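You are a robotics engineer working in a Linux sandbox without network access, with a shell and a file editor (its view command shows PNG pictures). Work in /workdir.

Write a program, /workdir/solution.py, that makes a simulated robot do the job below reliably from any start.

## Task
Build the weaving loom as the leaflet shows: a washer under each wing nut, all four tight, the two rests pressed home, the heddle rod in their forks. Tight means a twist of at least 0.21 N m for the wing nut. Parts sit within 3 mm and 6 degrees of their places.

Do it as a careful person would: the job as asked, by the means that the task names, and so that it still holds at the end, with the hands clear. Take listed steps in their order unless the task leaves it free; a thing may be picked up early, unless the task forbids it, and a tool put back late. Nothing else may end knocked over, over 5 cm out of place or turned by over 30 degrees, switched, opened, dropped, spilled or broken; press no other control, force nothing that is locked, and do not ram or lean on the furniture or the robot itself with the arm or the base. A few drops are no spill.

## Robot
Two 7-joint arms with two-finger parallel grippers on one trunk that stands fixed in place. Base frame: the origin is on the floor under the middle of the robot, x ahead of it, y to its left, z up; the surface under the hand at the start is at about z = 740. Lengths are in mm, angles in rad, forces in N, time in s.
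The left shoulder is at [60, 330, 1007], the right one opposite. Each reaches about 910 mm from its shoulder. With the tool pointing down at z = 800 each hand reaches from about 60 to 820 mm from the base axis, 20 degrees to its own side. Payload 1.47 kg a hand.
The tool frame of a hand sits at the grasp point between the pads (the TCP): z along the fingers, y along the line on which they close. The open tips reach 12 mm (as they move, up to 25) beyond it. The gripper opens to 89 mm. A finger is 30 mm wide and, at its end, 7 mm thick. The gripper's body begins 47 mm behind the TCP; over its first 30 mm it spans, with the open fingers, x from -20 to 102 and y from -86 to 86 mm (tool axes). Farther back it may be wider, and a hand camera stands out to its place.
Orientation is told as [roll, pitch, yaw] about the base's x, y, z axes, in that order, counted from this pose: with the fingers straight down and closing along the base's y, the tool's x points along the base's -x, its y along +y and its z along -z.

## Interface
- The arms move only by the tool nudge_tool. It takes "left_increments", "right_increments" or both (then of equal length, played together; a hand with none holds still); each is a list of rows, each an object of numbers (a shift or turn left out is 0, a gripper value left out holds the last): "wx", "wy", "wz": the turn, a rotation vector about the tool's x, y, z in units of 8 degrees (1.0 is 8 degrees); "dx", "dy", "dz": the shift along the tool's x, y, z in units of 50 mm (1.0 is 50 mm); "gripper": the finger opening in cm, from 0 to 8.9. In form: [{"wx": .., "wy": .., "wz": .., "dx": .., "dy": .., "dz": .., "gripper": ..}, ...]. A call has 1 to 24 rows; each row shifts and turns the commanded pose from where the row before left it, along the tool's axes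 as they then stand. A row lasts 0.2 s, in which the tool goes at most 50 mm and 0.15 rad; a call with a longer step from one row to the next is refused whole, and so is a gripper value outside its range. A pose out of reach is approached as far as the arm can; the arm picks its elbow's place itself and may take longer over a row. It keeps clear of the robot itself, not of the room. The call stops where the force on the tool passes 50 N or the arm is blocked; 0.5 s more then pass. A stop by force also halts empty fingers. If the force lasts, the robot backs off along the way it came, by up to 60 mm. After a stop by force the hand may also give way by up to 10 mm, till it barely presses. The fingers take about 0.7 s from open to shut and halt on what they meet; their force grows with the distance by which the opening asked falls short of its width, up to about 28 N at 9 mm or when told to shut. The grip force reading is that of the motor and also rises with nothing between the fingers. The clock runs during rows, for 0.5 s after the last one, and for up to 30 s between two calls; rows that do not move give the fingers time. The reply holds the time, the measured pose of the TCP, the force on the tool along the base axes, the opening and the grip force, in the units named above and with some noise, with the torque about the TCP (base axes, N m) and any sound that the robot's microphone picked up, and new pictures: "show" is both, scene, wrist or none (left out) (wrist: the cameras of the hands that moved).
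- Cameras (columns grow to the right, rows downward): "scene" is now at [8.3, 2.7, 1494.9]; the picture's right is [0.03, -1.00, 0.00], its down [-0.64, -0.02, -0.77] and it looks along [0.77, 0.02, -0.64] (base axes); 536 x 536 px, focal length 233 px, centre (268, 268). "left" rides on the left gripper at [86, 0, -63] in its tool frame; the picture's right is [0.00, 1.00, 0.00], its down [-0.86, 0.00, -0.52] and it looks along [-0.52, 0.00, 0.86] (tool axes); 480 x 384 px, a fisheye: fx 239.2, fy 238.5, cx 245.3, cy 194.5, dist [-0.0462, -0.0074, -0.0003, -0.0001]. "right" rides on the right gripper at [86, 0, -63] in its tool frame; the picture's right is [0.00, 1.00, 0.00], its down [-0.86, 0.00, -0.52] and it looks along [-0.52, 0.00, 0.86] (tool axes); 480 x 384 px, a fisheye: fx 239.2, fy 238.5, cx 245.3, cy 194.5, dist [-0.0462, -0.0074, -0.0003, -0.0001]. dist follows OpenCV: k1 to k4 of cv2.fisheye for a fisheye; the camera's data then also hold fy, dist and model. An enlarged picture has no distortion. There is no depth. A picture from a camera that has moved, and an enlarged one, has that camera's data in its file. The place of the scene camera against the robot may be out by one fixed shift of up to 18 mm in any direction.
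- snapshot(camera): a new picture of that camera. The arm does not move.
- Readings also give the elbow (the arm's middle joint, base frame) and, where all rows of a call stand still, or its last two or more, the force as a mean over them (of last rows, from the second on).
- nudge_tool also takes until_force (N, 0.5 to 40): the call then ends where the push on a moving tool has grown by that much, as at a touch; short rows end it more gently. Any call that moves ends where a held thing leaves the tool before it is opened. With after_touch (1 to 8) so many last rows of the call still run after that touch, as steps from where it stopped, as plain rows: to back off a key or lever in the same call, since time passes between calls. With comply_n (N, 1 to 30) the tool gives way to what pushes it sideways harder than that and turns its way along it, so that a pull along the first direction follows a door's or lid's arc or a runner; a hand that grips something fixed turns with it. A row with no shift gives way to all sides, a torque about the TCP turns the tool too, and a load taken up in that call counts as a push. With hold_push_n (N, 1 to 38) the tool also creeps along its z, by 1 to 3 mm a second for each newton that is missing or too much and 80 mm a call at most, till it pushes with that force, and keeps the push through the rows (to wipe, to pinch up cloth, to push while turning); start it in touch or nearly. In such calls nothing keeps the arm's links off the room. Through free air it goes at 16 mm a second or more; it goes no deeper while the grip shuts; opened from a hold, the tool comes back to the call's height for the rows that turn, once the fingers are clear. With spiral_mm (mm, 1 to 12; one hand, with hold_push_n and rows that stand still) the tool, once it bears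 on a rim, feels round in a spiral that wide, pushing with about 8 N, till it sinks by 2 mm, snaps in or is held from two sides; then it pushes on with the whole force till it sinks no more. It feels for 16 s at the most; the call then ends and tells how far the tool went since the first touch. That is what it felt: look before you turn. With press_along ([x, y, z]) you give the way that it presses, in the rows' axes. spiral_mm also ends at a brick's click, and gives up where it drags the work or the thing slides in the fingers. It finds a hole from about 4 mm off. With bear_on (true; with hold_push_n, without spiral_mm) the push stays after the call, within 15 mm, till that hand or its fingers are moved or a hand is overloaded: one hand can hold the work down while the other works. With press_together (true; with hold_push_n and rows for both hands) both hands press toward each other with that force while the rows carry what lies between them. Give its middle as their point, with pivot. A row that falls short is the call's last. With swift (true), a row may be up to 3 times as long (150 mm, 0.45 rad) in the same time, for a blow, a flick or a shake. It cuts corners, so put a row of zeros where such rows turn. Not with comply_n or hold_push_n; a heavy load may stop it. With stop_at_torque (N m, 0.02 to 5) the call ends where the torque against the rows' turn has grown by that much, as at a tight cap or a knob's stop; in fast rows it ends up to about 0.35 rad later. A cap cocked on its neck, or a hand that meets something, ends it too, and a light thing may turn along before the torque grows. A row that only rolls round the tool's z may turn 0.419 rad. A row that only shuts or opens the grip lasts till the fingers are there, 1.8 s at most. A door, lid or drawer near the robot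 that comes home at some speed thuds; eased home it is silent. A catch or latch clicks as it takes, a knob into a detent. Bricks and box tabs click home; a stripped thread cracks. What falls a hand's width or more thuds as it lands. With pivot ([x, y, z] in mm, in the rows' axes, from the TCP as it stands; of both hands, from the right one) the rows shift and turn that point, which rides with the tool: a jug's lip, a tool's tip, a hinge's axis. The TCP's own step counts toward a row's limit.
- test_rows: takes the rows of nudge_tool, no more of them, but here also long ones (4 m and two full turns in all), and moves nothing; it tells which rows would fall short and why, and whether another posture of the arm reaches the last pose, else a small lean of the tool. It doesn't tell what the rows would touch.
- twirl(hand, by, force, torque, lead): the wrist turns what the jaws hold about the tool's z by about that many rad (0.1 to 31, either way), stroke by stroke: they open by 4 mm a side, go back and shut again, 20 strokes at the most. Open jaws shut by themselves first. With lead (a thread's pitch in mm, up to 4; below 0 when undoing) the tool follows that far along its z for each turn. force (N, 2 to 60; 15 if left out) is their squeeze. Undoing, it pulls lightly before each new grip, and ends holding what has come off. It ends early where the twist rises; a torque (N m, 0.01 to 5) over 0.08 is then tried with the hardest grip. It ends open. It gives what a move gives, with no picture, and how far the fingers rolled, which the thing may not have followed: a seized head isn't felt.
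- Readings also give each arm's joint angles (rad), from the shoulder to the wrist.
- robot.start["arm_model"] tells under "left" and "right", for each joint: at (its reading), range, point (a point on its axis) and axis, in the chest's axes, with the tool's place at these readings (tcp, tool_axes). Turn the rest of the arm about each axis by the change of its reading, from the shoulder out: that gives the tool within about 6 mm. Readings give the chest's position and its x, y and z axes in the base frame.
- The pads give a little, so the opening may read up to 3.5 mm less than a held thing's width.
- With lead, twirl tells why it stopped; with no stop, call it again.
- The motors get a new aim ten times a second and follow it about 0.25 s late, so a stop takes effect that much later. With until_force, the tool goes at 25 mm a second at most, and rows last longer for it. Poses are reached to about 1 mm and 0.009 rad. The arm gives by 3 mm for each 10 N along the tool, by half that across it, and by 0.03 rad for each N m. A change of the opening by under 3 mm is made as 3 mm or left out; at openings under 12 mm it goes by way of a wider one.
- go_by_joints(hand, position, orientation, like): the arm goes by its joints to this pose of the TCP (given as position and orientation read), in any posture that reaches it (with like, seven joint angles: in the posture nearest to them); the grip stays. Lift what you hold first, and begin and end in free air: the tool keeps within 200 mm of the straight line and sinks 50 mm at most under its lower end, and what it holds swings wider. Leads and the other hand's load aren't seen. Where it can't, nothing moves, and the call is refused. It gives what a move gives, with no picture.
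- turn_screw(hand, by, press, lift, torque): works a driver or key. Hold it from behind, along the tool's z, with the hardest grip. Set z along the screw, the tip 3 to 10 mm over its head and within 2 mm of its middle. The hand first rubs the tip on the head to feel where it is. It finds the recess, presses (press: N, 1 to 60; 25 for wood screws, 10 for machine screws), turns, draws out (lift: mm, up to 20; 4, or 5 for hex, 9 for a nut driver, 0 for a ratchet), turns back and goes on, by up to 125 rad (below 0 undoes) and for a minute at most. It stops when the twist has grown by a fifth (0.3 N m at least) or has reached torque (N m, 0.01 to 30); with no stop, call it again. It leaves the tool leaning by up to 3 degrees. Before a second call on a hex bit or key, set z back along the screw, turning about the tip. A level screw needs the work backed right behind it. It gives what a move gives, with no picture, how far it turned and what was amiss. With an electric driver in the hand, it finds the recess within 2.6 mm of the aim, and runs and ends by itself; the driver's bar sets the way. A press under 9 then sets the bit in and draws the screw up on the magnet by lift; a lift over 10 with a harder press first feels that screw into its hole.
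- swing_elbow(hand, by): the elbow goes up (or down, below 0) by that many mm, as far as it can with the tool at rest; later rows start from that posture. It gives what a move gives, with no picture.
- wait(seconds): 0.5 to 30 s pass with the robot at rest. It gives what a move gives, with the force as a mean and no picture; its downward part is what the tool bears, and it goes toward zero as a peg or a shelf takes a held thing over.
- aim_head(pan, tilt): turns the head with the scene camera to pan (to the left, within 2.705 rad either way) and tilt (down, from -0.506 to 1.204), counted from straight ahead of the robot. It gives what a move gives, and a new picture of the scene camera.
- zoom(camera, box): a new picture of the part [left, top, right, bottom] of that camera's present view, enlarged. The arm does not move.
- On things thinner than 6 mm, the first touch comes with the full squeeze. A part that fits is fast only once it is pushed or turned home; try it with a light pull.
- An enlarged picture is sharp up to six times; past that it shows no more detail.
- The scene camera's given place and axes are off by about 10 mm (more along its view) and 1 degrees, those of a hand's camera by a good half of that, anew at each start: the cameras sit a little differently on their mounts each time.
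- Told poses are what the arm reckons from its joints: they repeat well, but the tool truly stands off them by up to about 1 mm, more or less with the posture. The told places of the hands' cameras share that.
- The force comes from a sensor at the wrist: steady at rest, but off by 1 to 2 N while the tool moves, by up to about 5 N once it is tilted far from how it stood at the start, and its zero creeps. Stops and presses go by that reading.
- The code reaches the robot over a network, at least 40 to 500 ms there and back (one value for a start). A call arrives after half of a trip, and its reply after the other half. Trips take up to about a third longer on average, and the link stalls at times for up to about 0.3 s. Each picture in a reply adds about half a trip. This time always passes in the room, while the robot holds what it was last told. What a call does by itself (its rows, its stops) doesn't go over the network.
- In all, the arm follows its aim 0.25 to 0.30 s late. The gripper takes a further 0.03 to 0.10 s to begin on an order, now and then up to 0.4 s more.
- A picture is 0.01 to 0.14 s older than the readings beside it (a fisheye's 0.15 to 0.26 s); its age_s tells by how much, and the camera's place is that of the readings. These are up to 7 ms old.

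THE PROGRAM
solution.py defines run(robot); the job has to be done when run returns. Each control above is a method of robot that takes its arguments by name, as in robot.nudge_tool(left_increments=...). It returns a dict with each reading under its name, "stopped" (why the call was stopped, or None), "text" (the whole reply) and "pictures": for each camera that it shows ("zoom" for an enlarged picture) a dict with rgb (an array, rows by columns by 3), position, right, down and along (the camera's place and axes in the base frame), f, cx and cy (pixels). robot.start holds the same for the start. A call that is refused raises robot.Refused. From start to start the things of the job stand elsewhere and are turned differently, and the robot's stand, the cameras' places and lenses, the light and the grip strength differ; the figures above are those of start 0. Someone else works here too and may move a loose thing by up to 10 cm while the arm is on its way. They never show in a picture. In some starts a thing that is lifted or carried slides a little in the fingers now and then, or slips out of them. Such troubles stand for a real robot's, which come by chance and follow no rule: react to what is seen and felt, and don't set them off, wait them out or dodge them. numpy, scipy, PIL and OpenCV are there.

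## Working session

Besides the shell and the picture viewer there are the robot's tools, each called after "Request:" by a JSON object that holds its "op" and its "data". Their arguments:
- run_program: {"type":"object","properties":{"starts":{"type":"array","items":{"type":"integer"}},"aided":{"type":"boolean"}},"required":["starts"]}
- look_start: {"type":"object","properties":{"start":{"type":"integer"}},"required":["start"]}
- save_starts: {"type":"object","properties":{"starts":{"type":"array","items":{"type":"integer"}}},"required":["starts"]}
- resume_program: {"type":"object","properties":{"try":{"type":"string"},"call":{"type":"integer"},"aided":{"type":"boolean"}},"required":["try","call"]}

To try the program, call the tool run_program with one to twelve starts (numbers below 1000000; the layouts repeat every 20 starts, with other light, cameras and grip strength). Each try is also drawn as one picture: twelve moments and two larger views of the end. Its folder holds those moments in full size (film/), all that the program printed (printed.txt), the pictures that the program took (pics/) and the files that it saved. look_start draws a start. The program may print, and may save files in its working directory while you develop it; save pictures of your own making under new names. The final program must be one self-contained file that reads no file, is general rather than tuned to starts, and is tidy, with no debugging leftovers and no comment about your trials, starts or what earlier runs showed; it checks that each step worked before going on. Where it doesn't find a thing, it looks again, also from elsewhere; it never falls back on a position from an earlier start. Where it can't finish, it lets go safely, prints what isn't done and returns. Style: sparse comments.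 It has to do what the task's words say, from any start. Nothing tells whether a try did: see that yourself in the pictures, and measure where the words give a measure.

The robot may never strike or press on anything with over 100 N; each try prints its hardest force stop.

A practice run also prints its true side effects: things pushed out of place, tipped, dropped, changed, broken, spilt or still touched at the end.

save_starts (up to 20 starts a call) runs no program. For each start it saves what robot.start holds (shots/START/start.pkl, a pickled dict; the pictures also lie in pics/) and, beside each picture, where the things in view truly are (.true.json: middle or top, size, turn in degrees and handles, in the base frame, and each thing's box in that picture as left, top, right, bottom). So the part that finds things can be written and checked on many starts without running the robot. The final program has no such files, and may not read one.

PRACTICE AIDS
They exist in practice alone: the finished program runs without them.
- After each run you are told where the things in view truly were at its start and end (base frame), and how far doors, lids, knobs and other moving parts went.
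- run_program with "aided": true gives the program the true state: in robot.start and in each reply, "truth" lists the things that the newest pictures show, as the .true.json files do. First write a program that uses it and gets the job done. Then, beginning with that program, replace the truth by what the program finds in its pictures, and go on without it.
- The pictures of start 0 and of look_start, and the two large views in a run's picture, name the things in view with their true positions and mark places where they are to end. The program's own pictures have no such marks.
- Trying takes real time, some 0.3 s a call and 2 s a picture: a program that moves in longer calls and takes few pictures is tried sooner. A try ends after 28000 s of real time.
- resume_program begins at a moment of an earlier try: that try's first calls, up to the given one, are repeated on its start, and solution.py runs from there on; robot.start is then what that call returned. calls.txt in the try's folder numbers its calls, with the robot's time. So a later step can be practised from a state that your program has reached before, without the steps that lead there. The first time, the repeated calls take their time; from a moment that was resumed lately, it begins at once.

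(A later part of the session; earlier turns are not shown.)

```bash
cd /workdir; cat hand.py work.py
```

```text
from bench import *

DOWN = np.diag([-1.0, 1.0, -1.0])
LIKED = np.array([0.3, 0.4, 0.0, 1.3, 0.0, 0.9, 0.0])
SEEDS = [LIKED, LIKED + [0, 0, 0, 0.8, 1.5, 0, -2.2], LIKED + [0, 0, 0, 0.8, -1.5, 0, 2.2]]
SWING_Z = BOARD_Z + 90


def pointing(yaw, pitch=0.0):
    """Tool axes: at yaw 0 the camera is on the far side; pitch leans the hand back from its camera."""
    return rz(yaw + np.pi) @ DOWN @ turn([0, pitch, 0])


def lifted(T, height):
    return shifted(T, height * UP)


class Arm:
    def __init__(self, model, chest):
        self.at, self.range = np.array(model['at']), np.array(model['range'])
        self.point, self.axis = np.array(model['point']) + chest, unit(model['axis'])
        self.tool = frame(Rot.from_matrix(np.transpose(model['tool_axes'])).as_matrix(), np.add(model['tcp'], chest))
        self.shoulder = self.point[0]
        self.wrist = apply(inv(self.tool), self.point[5])
        self.span = 648.9
        self.solved = {}

    def forward(self, q):
        T, points, axes = np.eye(4), [], []
        for R, p, a in zip(turn(self.axis * (q - self.at)[:, None]), self.point, self.axis):
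            points.append(T[:3, :3] @ p + T[:3, 3]), axes.append(T[:3, :3] @ a)
            T = T @ frame(R, p - R @ p)
        return T @ self.tool, np.array(points), np.array(axes)

    def balls(self, q):
        """Centres and radii of balls that hold the forearm and the wrist."""
        T, points, axes = self.forward(q)
        wrist, hinge, z = points[5], axes[5], T[:3, 2]
        back = axes[4] * np.sign(axes[4] @ (points[3] - wrist))
        top = T[:3, 3] + z * self.wrist[2]
        centres = [wrist - 15 * hinge, wrist + 55 * hinge, wrist + 90 * back + 45 * hinge, wrist + 180 * back + 15 * hinge,
                   wrist + 260 * back, top, top + 60 * z, top + 120 * z]
        return np.array(centres), np.array([48, 48, 55, 55, 55, 48, 45, 45.0])

    def slack(self, T):
        """How much farther the arm could stretch at this pose."""
        z = T[..., :3, 2]
        d = T[..., :3, 3] + z * self.wrist[2] - self.shoulder
        along = (d * z).sum(-1)
        return self.span - np.hypot(along, np.sqrt((d * d).sum(-1) - along ** 2) - np.hypot(*self.wrist[:2]))

    def solve(self, goal, q, liked=None, rounds=50):
        q = np.array(q, float)
        for i in range(rounds):
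            T, points, axes = self.forward(q)
            e = np.r_[(goal[:3, 3] - T[:3, 3]) / 300, Rot.from_matrix(goal[:3, :3] @ T[:3, :3].T).as_rotvec()]
            settling = liked is not None and i < rounds // 2
            if not settling and np.linalg.norm(e) < 1e-3:
                return q
            J = np.vstack([np.cross(axes, T[:3, 3] - points).T / 300, axes.T])
            back = J.T @ np.linalg.inv(J @ J.T + 5e-4 * np.eye(6))
            d = back @ e
            if settling:
                d += 0.3 * (np.eye(7) - back @ J) @ (liked - q)
            q = np.clip(q + d / max(1, np.abs(d).max() / 0.4), self.range[:, 0] + 0.05, self.range[:, 1] - 0.05)
        return None

    def ease(self, q):
        """Above 0 where the joints have room, and the wrist and elbow stay clear of the table and the trunk."""
        elbow, wrist = self.forward(q)[1][[3, 5]]
        return min(250 * (np.minimum(q - self.range[:, 0], self.range[:, 1] - q).min() - 0.22), wrist[2] - TABLE_Z - 100,
                   elbow[2] - TABLE_Z - 250, np.hypot(*wrist[:2]) - 260, wrist[0] - 150)

    def posture(self, goal, ease=0):
        """Joint angles near the pose with at least that ease, or None."""
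        key = (ease, *np.r_[goal[:3, 3] / 20, goal[:3, 0] * 12, goal[:3, 2] * 12].round())
        if self.slack(goal) < 5:
            return None
        if key not in self.solved:
            found = (self.solve(goal, seed, LIKED) for seed in SEEDS)
            self.solved[key] = next((q for q in found if q is not None and self.ease(q) > ease), None)
        return self.solved[key]


class Hand:
    def __init__(self, robot, state, name):
        self.robot, self.state, self.name = robot, state, name
        self.side = 1 if name == 'left' else -1
        self.arm = Arm(state['arm_model'][name], state['chest position'])
        self.lens = View(state['pictures'][name])
        self.mount = inv(self.pose) @ self.lens.told
        self.fix, self.cast = np.eye(4), np.zeros(2)
        self.aim, self.rested = self.pose, True
        self.load, self.grasp = None, None

    def reading(self, what):
        return np.array(self.state[f'{self.name}_{what}'], float)

    @property
    def pose(self):
        return frame(Rot.from_euler('xyz', self.reading('orientation')).as_matrix() @ DOWN, self.reading('position'))

    @property
    def opening(self):
        return float(self.reading('gripper_width'))

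    @property
    def joints(self):
        return self.reading('joint angles')

    @property
    def winding(self):
        """The last joint's angle, counted so that it falls as a screw is tightened."""
        return -self.joints[6] * np.sign(self.arm.axis[6] @ self.arm.tool[:3, 2])

    def call(self, control, **args):
        """Tells why the move ended early, if it did."""
        try:
            reply = getattr(self.robot, control)(**args)
        except self.robot.Refused as refusal:
            self.aim = self.pose
            raise Refusal(str(refusal))
        self.state.update(reply)
        off = inv(self.aim) @ self.pose
        give = np.linalg.norm(self.reading('wrist_force'))
        if reply['stopped'] or np.linalg.norm(off[:3, 3]) > 2.5 + 0.4 * give or angle_of(off[:3, :3]) > 0.025 + 0.002 * give:
            self.aim = self.pose
        self.rested = False
        if self.load:
            self.load.T = self.pose @ self.grasp
            if 'left the tool' in (reply['stopped'] or ''):
                name, self.load = self.load.kind.name, None
                raise Lost(f'a {name} has slipped out of the hand')
        return reply['stopped'] or ('the arm leant on something' if 'leant on' in reply['text'] else None)

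    def way(self, start, goal, step):
        """Poses along a straight line, turning evenly."""
        spin = Rot.from_matrix(goal[:3, :3] @ start[:3, :3].T).as_rotvec()
        shift = goal[:3, 3] - start[:3, 3]
        n = int(np.ceil(max(np.linalg.norm(shift) / step, np.linalg.norm(spin) / 0.14, 1e-3)))
        return [frame(turn(spin * s) @ start[:3, :3], start[:3, 3] + shift * s) for s in np.arange(1, n + 1) / n]

    def follow(self, poses, pause=0, openings=None, **how):
        """Plays the poses, then that many still rows, with openings by row; tells why the hand stopped, if it did."""
        poses = poses + poses[-1:] * pause
        for first in range(0, len(poses), 24):
            rows = []
            for i, T in enumerate(poses[first:first + 24], first):
                d = inv(self.aim) @ T
                values = np.r_[d[:3, 3] / 50, Rot.from_matrix(d[:3, :3]).as_rotvec() / np.radians(8)].round(6)
                rows.append({k: float(v) for k, v in zip(('dx', 'dy', 'dz', 'wx', 'wy', 'wz'), values) if v})
                if i in (openings or {}):
                    rows[-1]['gripper'] = float(np.clip(openings[i], 0, 89)) / 10
                rows[-1] = rows[-1] or {'dz': 0.0}
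                self.aim = T
            stopped = self.call('nudge_tool', **{f'{self.name}_increments': rows}, **how)
            if stopped:
                return stopped
        self.rested = pause > 1
        return None

    def move(self, *goals, step=40.0, **how):
        poses = [self.aim]
        for goal in goals:
            poses += self.way(poses[-1], goal, step)
        return self.follow(poses[1:], **how)

    def shift(self, by, **how):
        return self.move(shifted(self.aim, by), **how)

    def rolled(self, angle, step=0.41):
        """The poses of a turn about the tool's own axis."""
        n = int(np.ceil(abs(angle) / step + 1e-6))
        return [self.aim @ frame(rz(angle * s)) for s in np.arange(1, n + 1) / n]

    def wound(self, angle, step=0.41):
        return self.rolled(self.winding - angle, step)

    def settle(self, goal, within=0.35, lever=30.0):
        """Works off what the joints leave short of the pose."""
        for _ in range(4):
            off = goal[:3, :3] @ self.pose[:3, :3].T
            miss = goal[:3, 3] - self.pose[:3, 3]
            if max(np.linalg.norm(miss[:2]), abs(miss[2]) / 2, lever * angle_of(off)) < within:
                break
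            self.move(frame(off @ self.aim[:3, :3], self.aim[:3, 3] + miss), pause=1)

    def grip(self, opening):
        stopped = self.follow([self.aim], openings={0: opening})
        self.rested = True
        return stopped

    def rest(self):
        if not self.rested:
            self.follow([self.aim])
            self.rested = True

    def above(self, T, height):
        """The pose so much higher, drawn in as far as the arm's reach asks."""
        T = lifted(T, height)
        while self.arm.slack(T) < 6:
            T = shifted(T, 2 * unit((self.arm.shoulder - T[:3, 3]) * [1, 1, 0.2]))
        return T

    def outline(self):
        """The corners of the hand and its load, in tool axes."""
        corners = [box(*b) for b in hand_boxes(self.opening)]
        return np.vstack(corners + ([apply(self.grasp, self.load.kind.shape.V)] if self.load else []))

    def route(self, a, b, wall, depth=3):
        """Postures by which the joints go from a to b in nearly straight legs, high enough and short of the wall."""
        outline, path, low, far = self.outline(), [], [], []
        for q in np.linspace(a, b, 13):
            T, (centres, radii) = self.arm.forward(q)[0], self.arm.balls(q)
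            swept = apply(T, outline)
            path.append(T)
            low.append(SWING_Z - min(swept[:, 2].min(), (centres[:, 2] - radii).min()))
            far.append(max(swept[:, 0].max(), (centres[:, 0] + radii).max()) - wall + 15)
        line = np.array(path)[:, :3, 3] - path[0][:3, 3]
        stray = np.linalg.norm(line - np.linspace(0, line[-1], 13), axis=1).max()
        if depth == 0 or (stray < 140 and max(low) < max(low[0], low[-1], 10) + 8 and max(far) < max(far[0], far[-1], -2) + 2
                          and line[:, 2].min() > min(line[-1, 2], 0) - 30):
            return [b]
        middle = self.arm.solve(self.above(shifted(path[6], -max(max(far) + 10, 0) * X), max(max(low), 0)), (a + b) / 2)
        middle = (a + b) / 2 if middle is None else middle
        return self.route(a, middle, wall, depth - 1) + self.route(middle, b, wall, depth - 1)

    def swing(self, posture, wall):
        for q in self.route(self.joints, posture, wall):
            self.aim = T = self.arm.forward(q)[0]
            stopped = self.call('go_by_joints', hand=self.name, position=T[:3, 3].tolist(), like=q.tolist(),
                                orientation=Rot.from_matrix(T[:3, :3] @ DOWN).as_euler('xyz').tolist())
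            self.aim = self.pose
            self.insist(stopped)

    def travel(self, goal, wall=np.inf, opening=None):
        """Goes up, over by the joints, and down to the pose, keeping on this side of the wall."""
        like = next((q for q in (self.arm.posture(goal, ease) for ease in (0, -40)) if q is not None), None)
        if like is None:
            raise Trouble(f'the {self.name} hand cannot reach {goal[:3, 3].round()}')
        off = inv(self.aim) @ goal
        if np.linalg.norm(off[:3, 3]) > 50 or angle_of(off[:3, :3]) > 0.35 or np.abs(like - self.joints).max() > 0.5:
            start, end = (self.above(T, max(SWING_Z - apply(T, self.outline())[:, 2].min(), 0)) for T in (self.aim, goal))
            if start[2, 3] > self.aim[2, 3] + 5:
                self.insist(self.move(start, step=30))
            exact = self.arm.solve(end, like)
            like = like if exact is None else exact
            try:
                self.swing(like, wall)
            except Refusal:
                self.insist(self.move(self.above(self.aim, 60)))
                self.swing(self.arm.posture(frame(pointing(0), [450, 300 * self.side, 960])), wall)
                self.swing(like, wall)
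        self.insist(self.move(goal, step=30, pause=2, openings=None if opening is None else {0: opening}))

    def insist(self, stopped):
        if stopped:
            raise Trouble(f'the {self.name} hand was stopped: {stopped}')

    def view(self, picture):
        view = View(picture, self.fix, self.cast)
        view.tool = view.told @ inv(self.mount)
        body = [box(*b) for b in hand_boxes(self.opening)[[0, 2, 7, 10]]]
        view.hidden_by = [(Shape(finger_parts(self.opening) + body), view.tool)]
        view.margin = 0.3 if self.opening < 5 else 1.5
        return view

    def zoom(self, left, top, right, bottom):
        self.rest()
        reply = self.robot.zoom(camera=self.name, box=[int(left), int(top), int(right), int(bottom)])
        return self.view(reply['pictures']['zoom'])

    def look(self, points, margin=8.0):
        """An enlarged picture that holds these points with a margin in mm."""
        self.rest()
        self.lens.T = self.pose @ self.mount @ self.fix
        points = np.reshape(points, (-1, 3))
        uv = self.lens.project(points)
        half = np.clip(np.ptp(uv, axis=0).max() / 2 + margin * self.lens.scale(points.mean(0)), 36, 150)
        centre = np.clip((uv.min(0) + uv.max(0)) / 2, half, self.lens.size - half)
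        return self.zoom(*(centre - half), *(centre + half))

    def eye_pose(self, target, yaw, height):
        """The upright pose that has the camera so high over the target."""
        R = pointing(yaw)
        return frame(R, target + height * UP - R @ self.mount[:3, 3])

    def study_fingers(self):
        """Finds how the camera sits on its mount from the outlines of the fingers."""
        self.travel(frame(pointing(-self.side * 1.9, 0.85), [370, 400 * self.side, 890]))
        self.fingers = []
        for opening, area in ((89, (120, 134, 370, 384)), (50, (150, 194, 340, 384)), (20, (160, 200, 330, 370))):
            self.grip(opening)
            view = self.zoom(*area)
            view.hidden_by = []
            self.fingers.append((view, finger_shape(self.opening)))
        tries = []
        for x, y in ((0, 0), (6, 0), (-6, 0), (0, 7), (0, -7)):
            tries.append(self.fit_mount(frame(p=[x, y, 0]), 9))
            if tries[-1][-1] > 0.9:
                break
        self.fix = self.fit_mount(max(tries, key=lambda found: found[-1])[0], 1)[0]

    def fit_mount(self, fix, reach, stands=(), board=np.eye(4)):
        """The camera's mount and the board's pose that best suit the fingers and these sets of views."""
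        def place(x):
            to_told = inv(nudged(fix, x))
            items = [(v, shape, v.T @ to_told @ inv(self.mount)) for v, shape in self.fingers]
            for k, views in enumerate(stands):
                error = nudged(views[0].tool, x[9 + 6 * k:]) @ inv(views[0].tool)
                seen = to_told @ inv(views[0].told) @ error @ nudged(board, np.r_[x[6:8], 0, 0, 0, x[8]])
                items += [(v, shape, v.T @ seen) for v in views for shape in (BOARD, FIXTURES)]
            return items

        x, met = fit(place, [8, 8, 8, 1, 1, 1, 8, 8, 2] + [0.5, 0.5, 0.7, 0.12, 0.12, 0.12] * len(stands), reach, rounds=7)
        return nudged(fix, x), nudged(board, np.r_[x[6:8], 0, 0, 0, x[8]]), met
from plan import *


def righted(thing):
    """Its pose once it has rocked onto its foot."""
    rim = frame(p=thing.points[thing.points[:, 2].argmin()])
    rock = turn(unit(np.cross(thing.T[:3, 2], UP)) * np.arccos(min(thing.T[2, 2], 1)))
    return rim @ frame(rock) @ inv(rim) @ thing.T


class Worker:
    """Finds, takes and puts down things with either hand."""

    def __init__(self, robot):
        self.robot, self.state = robot, dict(robot.start)
        self.hands = [Hand(robot, self.state, name) for name in ('left', 'right')]
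        self.busy = list(self.hands)
        self.bench = self.planner = self.carry = None
        self.surveys = 0

    def park(self, hand):
        hand.travel(frame(pointing(0, 0.1), [380, 520 * hand.side, 980]), self.bench.wall)

    def go(self, hand, goal, **how):
        for other in self.busy:
            if other is not hand:
                self.park(other)
        self.busy = [hand]
        hand.travel(goal, self.bench.wall, **how)

    def prepare(self):
        try:
            self.bench = Bench([View(picture) for picture in self.state['pictures'].values()])
        except Trouble:
            views = []
            for hand in self.hands:
                hand.travel(frame(pointing(0, 0.2), [480, 280 * hand.side, 1080]))
                views.append(hand.view(self.robot.snapshot(camera=hand.name)['pictures'][hand.name]))
            self.bench = Bench(views)
        self.planner = Planner(self.bench, self.hands)
        for hand in self.hands:
            hand.study_fingers()
        self.busy, views = [], []
        for hand in self.hands:
            middle = apply(self.bench.board, [-70, 330 * hand.side, 0])
            self.go(hand, hand.above(hand.eye_pose(middle, 2.2 * hand.side, 200), 0), opening=89)
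            side = [hand.look(middle + [x, 0, 0], 130) for x in (-40, 160)]
            tiles = self.overview(hand, 0)
            board = refine(side + tiles, BOARD, self.bench.board, [20, 20, 0, 0, 0, 3], 25, step=12)[0]
            hand.fix, self.bench.holders.T, _ = hand.fit_mount(hand.fix, 5, [side, tiles], board)
            hand.cast = self.bench.cast(tiles)
            for view in tiles:
                view.T, view.cast = view.told @ hand.fix, hand.cast
            views += tiles
        self.take_stock(views)

    def overview(self, hand, variant):
        """Enlarged pictures of the hand's half of the table; each variant is taken from another place."""
        x, y, yaw = ((-130, 250, 0), (-180, 150, 0.7), (-150, 330, -0.7))[variant % 3]
        place = apply(self.bench.board, [x, y * hand.side, 310])
        self.go(hand, hand.above(frame(pointing(yaw * hand.side, 0.2), place), 0), opening=89)
        return [hand.look(apply(self.bench.board, [x, y * hand.side, 0]), 125) for x in (-290, -70, 110) for y in (110, 330, 520)]

    def survey(self):
        self.surveys += 1
        self.take_stock([view for hand in self.hands for view in self.overview(hand, self.surveys)])

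    def take_stock(self, views):
        bench = self.bench
        bench.things = [t for t in bench.things if t.built]
        for kind in (rail, beam, rod, nut, rest, washer):
            bench.search(views, kind, kind.count - len(bench.all(kind)), bench.board[:2, 3] - [420, 560], (600, 1110))

    def pictures_of(self, hand, thing):
        if thing.kind.radius < 60:
            return [hand.look(thing.points, 9)]
        along = thing.kind.points[:, 0]
        return [hand.look(thing.points[s * along > 20], 8) for s in (1, -1)]

    def inspect(self, hand, thing):
        """Measures where a loose thing lies from where the hand is."""
        bench, views = self.bench, self.pictures_of(hand, thing)
        if thing.kind in LYING:
            found, sure = bench.best_pose(views, thing.kind, thing.middle, [thing], guess=thing.T)
            T, good = found.T, sure > (0.25 if same_turn(found.T[:3, :3], thing.T[:3, :3], 0.15) else 0.4)
        else:
            flat = [0, 0, 0] if thing.kind is washer else [3, 3, 3] if thing.kind is not rod else [0, 0, 3]
            trial = Thing(thing.kind, bench.fit(views, thing, [5, 5, 1.5] + flat, 6 if thing.kind.radius > 60 else 3.5)[0])
            trial.T, met = bench.fit(views, trial, [2, 2, 0.7] + flat, 1.5, skip=[thing], tinted=0.6)
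            trial.T = levelled(trial)
            bench.set_down(trial, views[0], 4, [thing])
            T, met = bench.fit(views, trial, [2, 2, 0.7, 0.2, 0.2, flat[2]], 1.5, skip=[thing], tinted=0.6)
            good = met > 0.55
        if not good:
            raise Lost(f'a {thing.kind.name} is not where it was')
        thing.T, thing.studied = T, True

    def study(self, thing):
        """Looks closely, from two sides, at a small thing and those of its kind next to it."""
        bench, kind = self.bench, thing.kind
        group = [t for t in bench.all(kind, built=False) if not t.studied and np.linalg.norm(t.middle - thing.middle) < 2 * kind.radius]
        points = np.vstack([t.points for t in group])
        stands = [(hand, hand.eye_pose(points.mean(0) + 25 * rz(yaw) @ X, yaw, 160)) for hand in self.hands for yaw in (0.0, -0.7, 0.7)]
        hand, stand = max(stands, key=lambda s: min(s[0].arm.slack(s[1]), 60) + 20 * (s[0] in self.busy) - 20 * abs(s[1][1, 0]))
        self.go(hand, hand.above(stand, 0), opening=89)
        views = [hand.look(points, 0.6 * kind.radius)]
        aside = max((hand.aim @ frame(p=70 * s * Y) for s in (1, -1)), key=hand.arm.slack)
        hand.insist(hand.move(hand.above(aside, 0), pause=2))
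        views.append(hand.look(points, 0.6 * kind.radius))
        bench.things = [t for t in bench.things if t not in group]
        found = bench.search(views, kind, len(group), points.min(0)[:2] - 15, np.ptp(points, axis=0)[:2] + 30)
        for t in found:
            better, sure = bench.best_pose(views, kind, t.middle, [t], guess=t.T)
            t.T, t.studied = better.T, sure > 0.25
        if sum(t.studied for t in found) < len(group):
            raise Lost(f'a {kind.name} is not where it was')

    def regard(self, hand):
        """Measures how the load sits in the hand."""
        thing, views = hand.load, self.pictures_of(hand, hand.load)
        thing.T = views[0].tool @ hand.grasp
        T, met = self.bench.held_pose(views, thing, hand.opening < 5)
        if met < 0.55:
            raise Lost(f'the {thing.kind.name} is not to be seen in the hand')
        thing.T, hand.grasp = T, inv(views[0].tool) @ T

    def lower(self, hand, goal, beyond=0.0, force=3.5):
        """Goes down to the pose, slowly at last, and stops at a touch; tells how far above the pose it ends."""
        end = shifted(hand.aim, goal[:3, 3] - hand.pose[:3, 3])
        slow = lifted(end, min(4, hand.aim[2, 3] - end[2, 3]))
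        hand.follow(hand.way(hand.aim, slow, 10) + hand.way(slow, lifted(end, -beyond), 1), until_force=force)
        return hand.pose[2, 3] - goal[2, 3]

    def ease_in(self, hand, goal, short, force):
        """Lowers the load to the pose, feeling around where it bears on a rim; tells whether it ends less than so short."""
        ways = np.array([X, -X, 0 * X, Y, -Y, 0 * Y]) @ heading(hand.aim[:3, 0]).T
        for width in (0, 1.5, 2.5):
            if width:
                pressed = lifted(hand.aim, -1.0)
                hand.follow([shifted(pressed, width * way) for way in ways for _ in range(2)], until_force=15)
            if self.lower(hand, goal, 0.5, force) < short:
                return True
        return False

    def line_up(self, hand, goal, height, within=0.35, **how):
        """Goes to that height straight above the pose, exactly."""
        over = lifted(goal, height)
        hand.insist(hand.move(over, pause=1, **how))
        hand.settle(over, within, hand.load.kind.radius if hand.load else 30)

    def rise(self, hand, height):
        goal = hand.above(hand.aim, height)
        for _ in range(2):
            first = lifted(hand.aim, min(10, height))
            stopped = hand.follow(hand.way(hand.aim, first, 4) + hand.way(first, goal, 20), pause=2)
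            if not stopped:
                break
        hand.insist(stopped)

    def approach(self, carry):
        """Looks at the thing from above its grip; gives the same carry for where it truly lies, if there is one."""
        hand, thing = carry.hand, carry.thing
        self.go(hand, hand.above(carry.tool, 70 if thing.kind.radius > 60 else 42), opening=carry.opening)
        self.inspect(hand, thing)
        exact = self.planner.carries(thing, thing.T, either_way(carry.goal), [carry.grip], [hand], carry.cost + 3)
        if exact and angle_of(exact.tool[:3, :3].T @ carry.tool[:3, :3]) < 0.4 and np.linalg.norm((exact.tool - carry.tool)[:3, 3]) < 60:
            return exact
        self.planner.failed.append((hand, carry.tool))
        return None

    def clasp(self, carry):
        """Goes down around the thing and grips it; tells whether that worked."""
        hand, grip = carry.hand, carry.grip
        self.line_up(hand, carry.tool, 35, openings={0: carry.opening})
        tips = apply(carry.tool, grip.lows)
        grounded = (tips[:, 2] - self.bench.ground(tips, 1.5)).min() < 0.8
        for other in self.bench.near(carry.thing.middle, carry.thing.kind.radius + 5):
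            other.studied &= other.gap(carry.thing.points).min() > 4
        if self.lower(hand, carry.tool, 2.0 * grounded) < 2.5:
            if not hand.grip(max(grip.width - 9, 0)) and max(grip.width - 4, 1.5) < hand.opening < grip.width + 2:
                self.carry = carry
                hand.load, hand.grasp = carry.thing, inv(hand.pose) @ carry.tool @ carry.grasp
                hand.grasp[1, 3] = carry.grasp[1, 3]
                return True
            hand.grip(carry.opening)
        self.planner.failed.append((hand, carry.tool))
        self.rise(hand, 45)
        return False

    def let_go(self, hand, opening, height=50):
        hand.load = None
        hand.grip(opening)
        self.rise(hand, height)

    def put(self, carry, within=0.8):
        """Sets the load down at the carry's goal and sees how it lies."""
        hand, thing = carry.hand, carry.thing
        planned = carry.goal @ inv(carry.grasp)
        self.go(hand, hand.above(planned, 35))
        self.regard(hand)
        tool = carry.goal @ inv(hand.grasp)
        if thing.kind in LYING:
            held, within = planned @ hand.grasp, 3
            tool = shifted(planned, (self.planner.laid(thing.kind, held[:3, :3], apply(carry.goal, thing.kind.middle)) - held)[:3, 3])
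        self.line_up(hand, tool, 8, within, step=10, until_force=5)
        if self.lower(hand, tool, 0.7 if thing.kind is nut else 2.0) > 6:
            raise Trouble(f'something is in the way of the {thing.kind.name}')
        self.let_go(hand, carry.release)
        if thing.kind is nut and thing.T[2, 2] > 0.6:
            thing.T = righted(thing)
        try:
            self.inspect(hand, thing)
        except Lost:
            if thing.kind not in LYING:
                raise
            thing.studied = False

    def put_back(self, hand):
        """Sets the load down where it was taken, or failing that where it is."""
        try:
            if hand.pose[2, 3] > self.carry.tool[2, 3] + 3:
                self.go(hand, hand.above(self.carry.tool, 45))
                hand.insist(hand.move(lifted(self.carry.tool, 30)))
        except Trouble as trouble:
            print(trouble)
        if hand.load:
            P = hand.load.points
            self.lower(hand, lifted(hand.pose, -(P[:, 2] - self.bench.ground(P)).min()), 2.0)
            self.let_go(hand, self.carry.opening)

    def put_aside(self, thing):
        self.put(self.fetch(thing.kind, self.planner.resting_goals(thing), suits=lambda t: t is thing))

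    def make_room(self, things):
        """Pushes one of the things, none of which can be gripped, into the open, or moves what hems them in."""
        stroke = self.planner.push(things)
        for kind in () if stroke and stroke[0] < -2.5 else LYING:
            near = self.loose(kind, lambda t: t not in things and min(t.gap(thing.middle)[0] for thing in things) < 90)
            carry = self.planner.cheapest(near, self.planner.resting_goals, GRIPS[kind])
            if carry:
                return self.put_aside(carry.thing)
        if stroke is None:
            raise Trouble(f'there is no way to take a {things[0].kind.name}')
        self.push(*stroke[1:])

    def push(self, thing, hand, start, end):
        self.go(hand, hand.above(start, 45), opening=0)
        self.line_up(hand, start, 40, 0.6)
        self.planner.failed.append((hand, start))
        if self.lower(hand, start) < 2:
            hand.shift((end - start)[:3, 3], step=4, until_force=10)
            thing.T = shifted(thing.T, 0.8 * (hand.pose - start)[:3, 3] * [1, 1, 0])
            hand.shift(0.1 * (start - end)[:3, 3])
        self.rise(hand, 45)
        for other in self.bench.near(thing.middle, 50):
            other.studied = False

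    def loose(self, kind, suits=lambda thing: True):
        """The loose things of a kind; those that may lie in any way have been looked at closely."""
        while kind in LYING and any(not t.studied for t in self.bench.all(kind, built=False)):
            self.study(next(t for t in self.bench.all(kind, built=False) if not t.studied))
        return [t for t in self.bench.all(kind, built=False) if suits(t)]

    def fetch(self, kind, goals, grips=None, suits=lambda thing: True):
        """Ends with a thing of the kind in a hand, in a grip that suits one of the (cost, pose) goals."""
        for _ in range(10):
            things = self.loose(kind, suits)
            if not things:
                raise Lost(f'a {kind.name} is missing')
            carry, final = self.planner.first_carry(things, goals, grips or GRIPS[kind])
            if carry is None:
                self.make_room(things)
                continue
            carry = self.approach(carry)
            if carry and self.clasp(carry):
                self.rise(carry.hand, 45)
                self.regard(carry.hand)
                if final:
                    return carry
                self.put(carry)
        raise Trouble(f'a {kind.name} could not be taken')
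```

```bash
cd /workdir; cat see.py bench.py
```

```text
from parts import *
from functools import lru_cache
from numpy.lib.stride_tricks import sliding_window_view

CELLS = 20


def grid(xs, ys, z):
    x, y = np.meshgrid(xs, ys, indexing='ij')
    return np.stack([x, y, np.full(x.shape, z)], -1)


def silhouette(shape, uv, size):
    """The area that the shape covers, from the pixels of its corners."""
    mask, first = np.zeros(size[::-1], np.uint8), 0
    uv = np.int32(np.clip(uv, -4000, 4000) * 16)
    for part in shape.parts:
        cv2.fillConvexPoly(mask, cv2.convexHull(uv[first:first + len(part)]), 1, shift=4)
        first += len(part)
    return mask


def covered(view, items, uv, grow=1):
    """Which of these pixels show one of the (shape, pose) items."""
    mask = np.zeros(view.size[::-1], np.uint8)
    for shape, T in items:
        corners = apply(T, shape.V)
        if apply(inv(view.T), corners)[:, 2].min() > 5:
            mask |= silhouette(shape, view.project(corners), view.size)
    return sample(cv2.dilate(mask, np.ones((2 * grow + 1,) * 2, np.uint8)), uv) > 0


def evidence(view, kind, P, known):
    """For each point: 1 where the view shows the kind's colour, -1 where it shows another, 0 where it cannot tell."""
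    uv = view.project(P)
    level = 2 * kind.colour(view.hues(uv)) - 1
    alike = covered(view, [(t.kind.shape, t.T) for t in known if t.kind.colour is kind.colour], uv, 2)
    behind = covered(view, [(t.kind.shape, t.T) for t in known] + view.hidden_by[:1], uv)
    return np.float32(np.where(behind, np.maximum(level, 0), level) * (view.inside(uv) & ~alike))


def top_view(views, P, level):
    """A map over the points, each taken from the view that has it nearest and most in the middle."""
    out, best = np.full(P.shape[:2], -1, np.float32), np.zeros(P.shape[:2])
    for view in views:
        uv = view.project(P)
        worth = view.inside(uv) * (1.3 - np.abs(2 * uv / view.size - 1).max(-1)) / ((P - view.T[:3, 3]) ** 2).sum(-1) ** 2
        use = worth > best
        use[use] = ~covered(view, view.hidden_by[:1], uv[use]) if use.any() else False
        if use.any():
            out[use], best[use] = level(view, P[use]), worth[use]
    return out


def best_bar(level, P, length, width, yaws, rim=8.0):
    """Score, place and yaw of the rectangle that stands out most on the map."""
    cell = P[1, 0, 0] - P[0, 0, 0]
    n = int(np.hypot(length, width) / 2 + rim) // int(cell) + 1
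    spread = grid(*[np.arange(-n, n + 1) * cell] * 2, 0)
    found = []
    for yaw in yaws:
        outside = (np.abs(spread @ rz(yaw))[..., :2] - [length / 2, width / 2]).max(-1)
        inner, outer = outside < 0, (outside > 3) & (outside < 3 + rim)
        score = cv2.filter2D(level, -1, np.float32(inner / inner.sum() - 0.4 * outer / outer.sum()), borderType=cv2.BORDER_REPLICATE)
        found.append((score.max() / 1.4, P[np.unravel_index(score.argmax(), score.shape)], yaw))
    return max(found, key=lambda f: f[0])


@lru_cache(None)
def templates(kind):
    """The kind's silhouettes in all its turns, as a camera 200 mm away sees them."""
    i = np.arange(220) + 0.5
    tilt, around = np.arccos(1 - 2 * i / len(i)), np.pi * (1 + 5 ** 0.5) * i
    turns = np.concatenate([Rot.from_euler('ZYZ', np.stack([around, tilt, np.full(len(i), roll)], 1)).as_matrix()
                            for roll in np.arange(14) * np.pi / 14])
    masks = []
    for R in turns:
        corners = (kind.shape.V - kind.middle) @ R.T
        uv = corners[:, :2] * 200 / (200 + corners[:, 2:]) * CELLS / kind.radius + CELLS
        fine = silhouette(kind.shape, 2 * uv + 0.5, (4 * CELLS + 2,) * 2)
        masks.append(fine.reshape(2 * CELLS + 1, 2, -1, 2).sum((1, 3), dtype=np.uint8).ravel())
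    return turns, np.array(masks)


def same_turn(A, B, within):
    return min(angle_of(A.T @ B), angle_of(A.T @ B @ rz(np.pi))) < within


def match(view, kind, middle, known, slack=8.0, keep=10):
    """The poses near that point whose silhouettes best cover the kind's colour."""
    along = unit(middle - view.T[:3, 3])
    right = unit(np.cross(view.T[:3, 1], along))
    axes = np.stack([right, np.cross(along, right), along], 1)
    cell = kind.radius / CELLS
    n = int(slack / cell) + 1
    spread = grid(*[np.arange(-CELLS - n, CELLS + n + 1) * cell] * 2, 0).transpose(1, 0, 2)
    patch = evidence(view, kind, middle + spread @ axes.T, known)
    windows = sliding_window_view(patch, (2 * CELLS + 1,) * 2).reshape((2 * n + 1) ** 2, -1).T
    turns, masks = templates(kind)
    scores = np.vstack([np.float32(chunk) @ windows for chunk in np.array_split(masks, 8)])
    poses = []
    for k in np.argsort(-scores.max(1))[:400]:
        R = axes @ turns[k]
        if not any(same_turn(R, T[:3, :3], 0.4) for T in poses):
            row, column = divmod(scores[k].argmax(), 2 * n + 1)
            poses.append(frame(R, middle + axes @ [column - n, row - n, 0] * cell - R @ kind.middle))
            if len(poses) == keep:
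                break
    return poses


def agreement(view, thing, known):
    """How well the thing's silhouette and the patch of its colour overlap, from 0 to 1."""
    kind, eye = thing.kind, view.T[:3, 3]
    across = unit(np.cross(view.T[:3, 1], thing.middle - eye))
    axes = np.stack([across, unit(np.cross(thing.middle - eye, across)), np.zeros(3)])
    P = thing.middle + grid(*[np.linspace(-1.15, 1.15, 70) * kind.radius] * 2, 0) @ axes
    level = evidence(view, kind, P, known)
    inside = covered(view, [(kind.shape, thing.T)], view.project(P), 0)
    near = cv2.dilate(np.uint8(inside), np.ones((13, 13), np.uint8)) > 0
    hit, empty, left = level[inside].clip(0).sum(), -level[inside].clip(None, 0).sum(), level[near & ~inside].clip(0).sum()
    return hit / (hit + empty + 0.5 * left + 0.1 * inside.sum() + 1e-6)


def ring_map(view, P):
    """How much a washer's two rims stand out around each point of the map."""
    cell = P[1, 0, 0] - P[0, 0, 0]
    uv = view.project(P)
    shade = np.log(sample(view.smooth, uv) + 15)
    r = np.linalg.norm(grid(*[np.arange(-int(13 / cell), int(13 / cell) + 1) * cell] * 2, 0), axis=-1)

    def step(a, b):
        return cv2.filter2D(shade, -1, np.float32(a / a.sum() - b / b.sum()))

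    outer, inner = step((r > 7) & (r < 8.6), (r > 9.6) & (r < 11.2)), step((r > 3.9) & (r < 5.5), r < 2.8)
    body = np.float32((r > 4.2) & (r < 8.2))
    mean = cv2.filter2D(shade, -1, body / body.sum())
    mottle = np.sqrt(np.maximum(cv2.filter2D(shade ** 2, -1, body / body.sum()) - mean ** 2, 0).sum(-1))
    return np.minimum(np.linalg.norm(outer, axis=-1), np.linalg.norm(inner, axis=-1)) / (mottle + 0.05) * view.inside(uv, 20)
from see import *


def levelled(thing):
    """Its pose, with the axes that are nearly level made so."""
    R = thing.T[:3, :3]
    for k in (0, 1):
        if abs(R[2, k]) < 0.045:
            R = turn(np.cross(R[:, k], unit(R[:, k] * [1, 1, 0]))) @ R
    return frame(R, thing.middle - R @ thing.kind.middle)


def nearer_way(T, like):
    return min((T, T @ HALF), key=lambda option: angle_of(option[:3, :3].T @ like[:3, :3]))


class Bench:
    """The board and the things on the table, as they were last seen."""

    def __init__(self, views):
        P = grid(np.arange(250, 1000, 6.0), np.arange(-650, 800, 6.0), BOARD_Z)
        level = top_view(views, P, lambda view, P: np.clip(-5 * view.hues(view.project(P)).sum(-1) - 0.3, -1, 1))
        score, place, yaw = best_bar(level, P, 360, 880, np.radians(np.arange(-12, 13, 2)), rim=30)
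        if score < 0.2:
            raise Trouble('the board is not in sight')
        self.holders = Thing(holders, frame(rz(yaw), place), built=True)
        self.things = [self.holders]

    @property
    def board(self):
        return self.holders.T

    @property
    def wall(self):
        """Where the things that stand behind the board begin."""
        return self.board[0, 3] + 183

    def cast(self, views):
        """The board's hues in these views."""
        P = apply(self.board, grid(np.linspace(-160, 160, 30), np.linspace(-420, 420, 70), 0).reshape(-1, 3))
        hues = np.vstack([view.hues(view.project(P))[view.sees(P)] + view.cast for view in views])
        return np.median(hues[hues.sum(1) < np.percentile(hues.sum(1), 75)], 0)

    def all(self, kind, built=None):
        return [t for t in self.things if t.kind is kind and built in (None, t.built)]

    def near(self, point, distance, skip=()):
        return [t for t in self.things if t not in skip and t.gap(point)[0] < distance]

    def ground(self, P, margin=0.0):
        on_board = (np.abs(apply(inv(self.board), P)[..., :2]) < [180 + margin, 440 + margin]).all(-1)
        return np.where(on_board, BOARD_Z, TABLE_Z)

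    def height_over_support(self, thing, skip):
        P = thing.points
        height = (P[:, 2] - self.ground(P, -0.8)).min()
        in_hole = np.linalg.norm((P[:, None] - apply(self.board, HOLDER_HOLES))[..., :2], axis=2).min(1) < 5.5
        for other in self.near(thing.middle, thing.kind.radius, [thing, *skip]):
            Q = P[~in_hole] if other is self.holders else P
            if other.gap(Q).min() < 3:
                height = min([height] + [h for h in np.arange(-6, 3.1, 0.5) if other.gap(Q - h * UP).min() < -0.7][:1])
        return height

    def fit(self, views, thing, spread, reach, skip=(), axes=None, **how):
        """The thing's pose after a fit to the edges in these views, and the share of its edges that were met."""
        others = self.near(thing.middle, thing.kind.radius + 50, [thing, *skip])
        views = [v.behind(others) for v in views if v.inside(v.project(thing.points[::20])).any()]
        centred = frame(axes, thing.middle)

        def moved(x):
            return centred @ nudged(np.eye(4), x) @ inv(centred) @ thing.T

        x, met = fit(lambda x: [(v, thing.kind.shape, moved(x)) for v in views], spread, reach, **how)
        return moved(x), met

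    def held_pose(self, views, thing, pinched):
        """The pose of a thing between the fingers, where it may have slid or turned, and how sure that is."""
        axes, long = views[0].tool[:3, :3], thing.kind.radius > 60
        spread = [0.7, 0.7, 0.5, 1, 1, 1] if pinched else [2, 1, 2] + ([2, 4, 2] if long else [10, 12, 10])
        far, step = (9, 4) if long else (2.5, 2 if pinched else 4)
        starts = [(0, 0, 2, 0.6), (0, 0, 2, 0), (0, 0, 2 * far, 0.6), (0, 0, 2 * far, 0)]
        starts += [(x * far, z * far / 2, far, 0) for x, z in ((1, 0), (-1, 0), (0, 1), (0, -1))]
        best = thing.T, 0.0
        for x, z, reach, tinted in starts:
            trial = Thing(thing.kind, shifted(thing.T, axes @ [x, 0, z]))
            wide = np.array(spread) * (3 if reach > far else 1)
            trial.T = self.fit(views, trial, wide, reach, [thing], axes, step=step, rounds=8, tinted=tinted)[0]
            T, met = self.fit(views, trial, spread, 1.2, [thing], axes, tinted=0)
            best = (T, met) if met > best[1] + 0.05 else best
            if best[1] > 0.8:
                return best
        if thing.kind in (nut, rest) and not pinched:
            trial = self.best_pose(views, thing.kind, thing.middle, [thing], held=True)[0]
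            T, met = self.fit(views, trial, spread, 1.2, [thing], axes, tinted=0)
            best = (nearer_way(T, thing.T), met) if met > best[1] + 0.05 else best
        return best

    def set_down(self, thing, view, limit, skip=()):
        """Slides the thing along the line of sight until it bears on what is under it."""
        sight = unit(thing.middle - view.T[:3, 3])
        height = self.height_over_support(thing, skip)
        if abs(height) < limit and sight[2] < -0.4:
            thing.T = frame(p=-sight * height / sight[2]) @ thing.T
            return 0.0
        return height

    def best_pose(self, views, kind, middle, skip=(), slack=8.0, guess=None, held=False):
        """The small part of that kind near the point, in whichever way it lies, and how sure that is."""
        known = self.near(middle, 90, skip)

        def score(thing, spread, reach, **how):
            thing.T, met = self.fit(views, thing, spread, reach, skip, **how)
            return met * np.mean([agreement(view, thing, known) for view in views])

        found = []
        for view in views:
            for T in match(view, kind, middle, known, slack):
                thing = Thing(kind, T)
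                if not held:
                    self.set_down(thing, view, kind.radius, skip)
                found.append(thing)
        found += [] if guess is None else [Thing(kind, guess)]
        found.sort(key=lambda thing: -score(thing, [3, 3, 3, 20, 20, 20], 0.09 * kind.radius, step=6, rounds=5))
        ranked = []
        for thing in found[:3]:
            sure = score(thing, [4, 4, 4, 10, 10, 10], 1.2)
            if not held:
                thing.T = levelled(thing)
                off = self.set_down(thing, views[0], 5 if len(views) == 1 else 2, skip)
                sure *= 0.7 if off else 1
            ranked.append((thing, sure))
        return max(ranked, key=lambda f: f[1])

    def search(self, views, kind, count, corner, extent):
        """Looks in that stretch of the table for so many more things of the kind, and adds those that it finds."""
        cell = 3.0 if kind.radius > 60 else 1.5
        height = {rail: 17, beam: 14, rod: 11}.get(kind, 7)
        P = grid(*(np.arange(c, c + e, cell) for c, e in zip(corner, extent)), BOARD_Z + height)
        finder = self.find_bars if kind.radius > 60 else self.find_washers if kind is washer else self.find_small
        found = []
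        for thing in finder(views, kind, P) if count else ():
            self.things.append(thing)
            found.append(thing)
            if len(found) == count:
                break
        return found

    def colour_map(self, views, kind, P):
        return top_view(views, P, lambda view, P: evidence(view, kind, P, self.things))

    def find_bars(self, views, kind, P):
        level = self.colour_map(views, kind, P)
        length = 170 if kind is rod else kind.size[0]
        for _ in range(5):
            score, place, yaw = best_bar(level, P, length, kind.size[1], np.radians(np.arange(0, 180, 4)))
            if score < 0.35:
                return
            thing = Thing(kind, frame(rz(yaw), [*place[:2], self.ground(place) - kind.shape.V[:, 2].min()]))
            thing.T, _ = self.fit(views, thing, [8, 8, 1, 0.5, 0.5, 5], 8, step=8)
            thing.T, met = self.fit(views, thing, [4, 4, 3, 3, 3, 2], 3, step=8)
            if met > 0.4:
                self.set_down(thing, self.views_of(views, thing.middle)[0], 6)
                yield thing
            level[thing.gap(P * [1, 1, 0] + thing.middle * UP).reshape(level.shape) < 6] = 0

    def views_of(self, views, point):
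        """The best view of the point, and one from elsewhere if that is nearly as good."""
        def worth(view):
            rim = np.abs(2 * view.project(point) / view.size - 1).max() + 70 * view.scale(point) / view.size[0]
            return view.sees(point[None])[0] * view.scale(point) * min(1, 2 - rim) ** 4 * unit(view.T[:3, 3] - point)[2]

        best, *others = sorted(views, key=worth, reverse=True)
        return [best] + [v for v in others if worth(v) > 0.3 * worth(best) and np.linalg.norm(v.T[:3, 3] - best.T[:3, 3]) > 40][:1]

    def find_small(self, views, kind, P):
        level = self.colour_map(views, kind, P).clip(0)
        disc = cv2.getStructuringElement(cv2.MORPH_ELLIPSE, (int(1.05 * kind.radius) | 1,) * 2).astype(np.float32)
        doubtful = []
        for _ in range(kind.count + 4):
            share = cv2.filter2D(level, -1, disc / disc.sum())
            if share.max() < 0.1:
                break
            place = P[np.unravel_index(share.argmax(), share.shape)]
            best = self.views_of(views, place)
            view = best[0]
            thing, sure = self.best_pose(best, kind, place, slack=0.4 * kind.radius)
            if sure > 0.35:
                level[covered(view, [(kind.shape, thing.T)], view.project(P), int(4 * view.scale(place)))] = 0
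                yield thing
            else:
                level[np.linalg.norm(P - place, axis=-1) < 0.8 * kind.radius] = 0
                doubtful.append((sure, thing))
        for sure, thing in sorted(doubtful, key=lambda f: -f[0]):
            if sure > 0.1:
                yield thing

    def find_washers(self, views, kind, P):
        peaks = []
        for view in views:
            corners = view.on_plane(box((0, view.size[0]), (0, view.size[1]), (0,))[:, :2], P[0, 0, 2])
            low, high = np.maximum(corners.min(0), P[0, 0]), np.minimum(corners.max(0), P[-1, -1])
            if (high - low)[:2].min() > 30:
                Q = grid(np.arange(low[0], high[0], 0.8), np.arange(low[1], high[1], 0.8), P[0, 0, 2])
                score = ring_map(view, Q)
                tops = (score == cv2.dilate(score, np.ones((15, 15), np.uint8))) & (score > 0.6)
                peaks += [(s, p, view) for s, p in zip(score[tops], Q[tops])]
        for _, place, view in sorted(peaks, key=lambda f: -f[0])[:30]:
            thing = Thing(kind, frame(self.board[:3, :3], place))
            self.set_down(thing, view, 20)
            if all(np.linalg.norm((t.middle - thing.middle)[:2]) > 9 for t in self.all(washer)):
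                thing.T, met = self.fit([view], thing, [3, 3, 0.3, 0, 0, 0], 2, step=2)
                if met > 0.6:
                    yield thing
```

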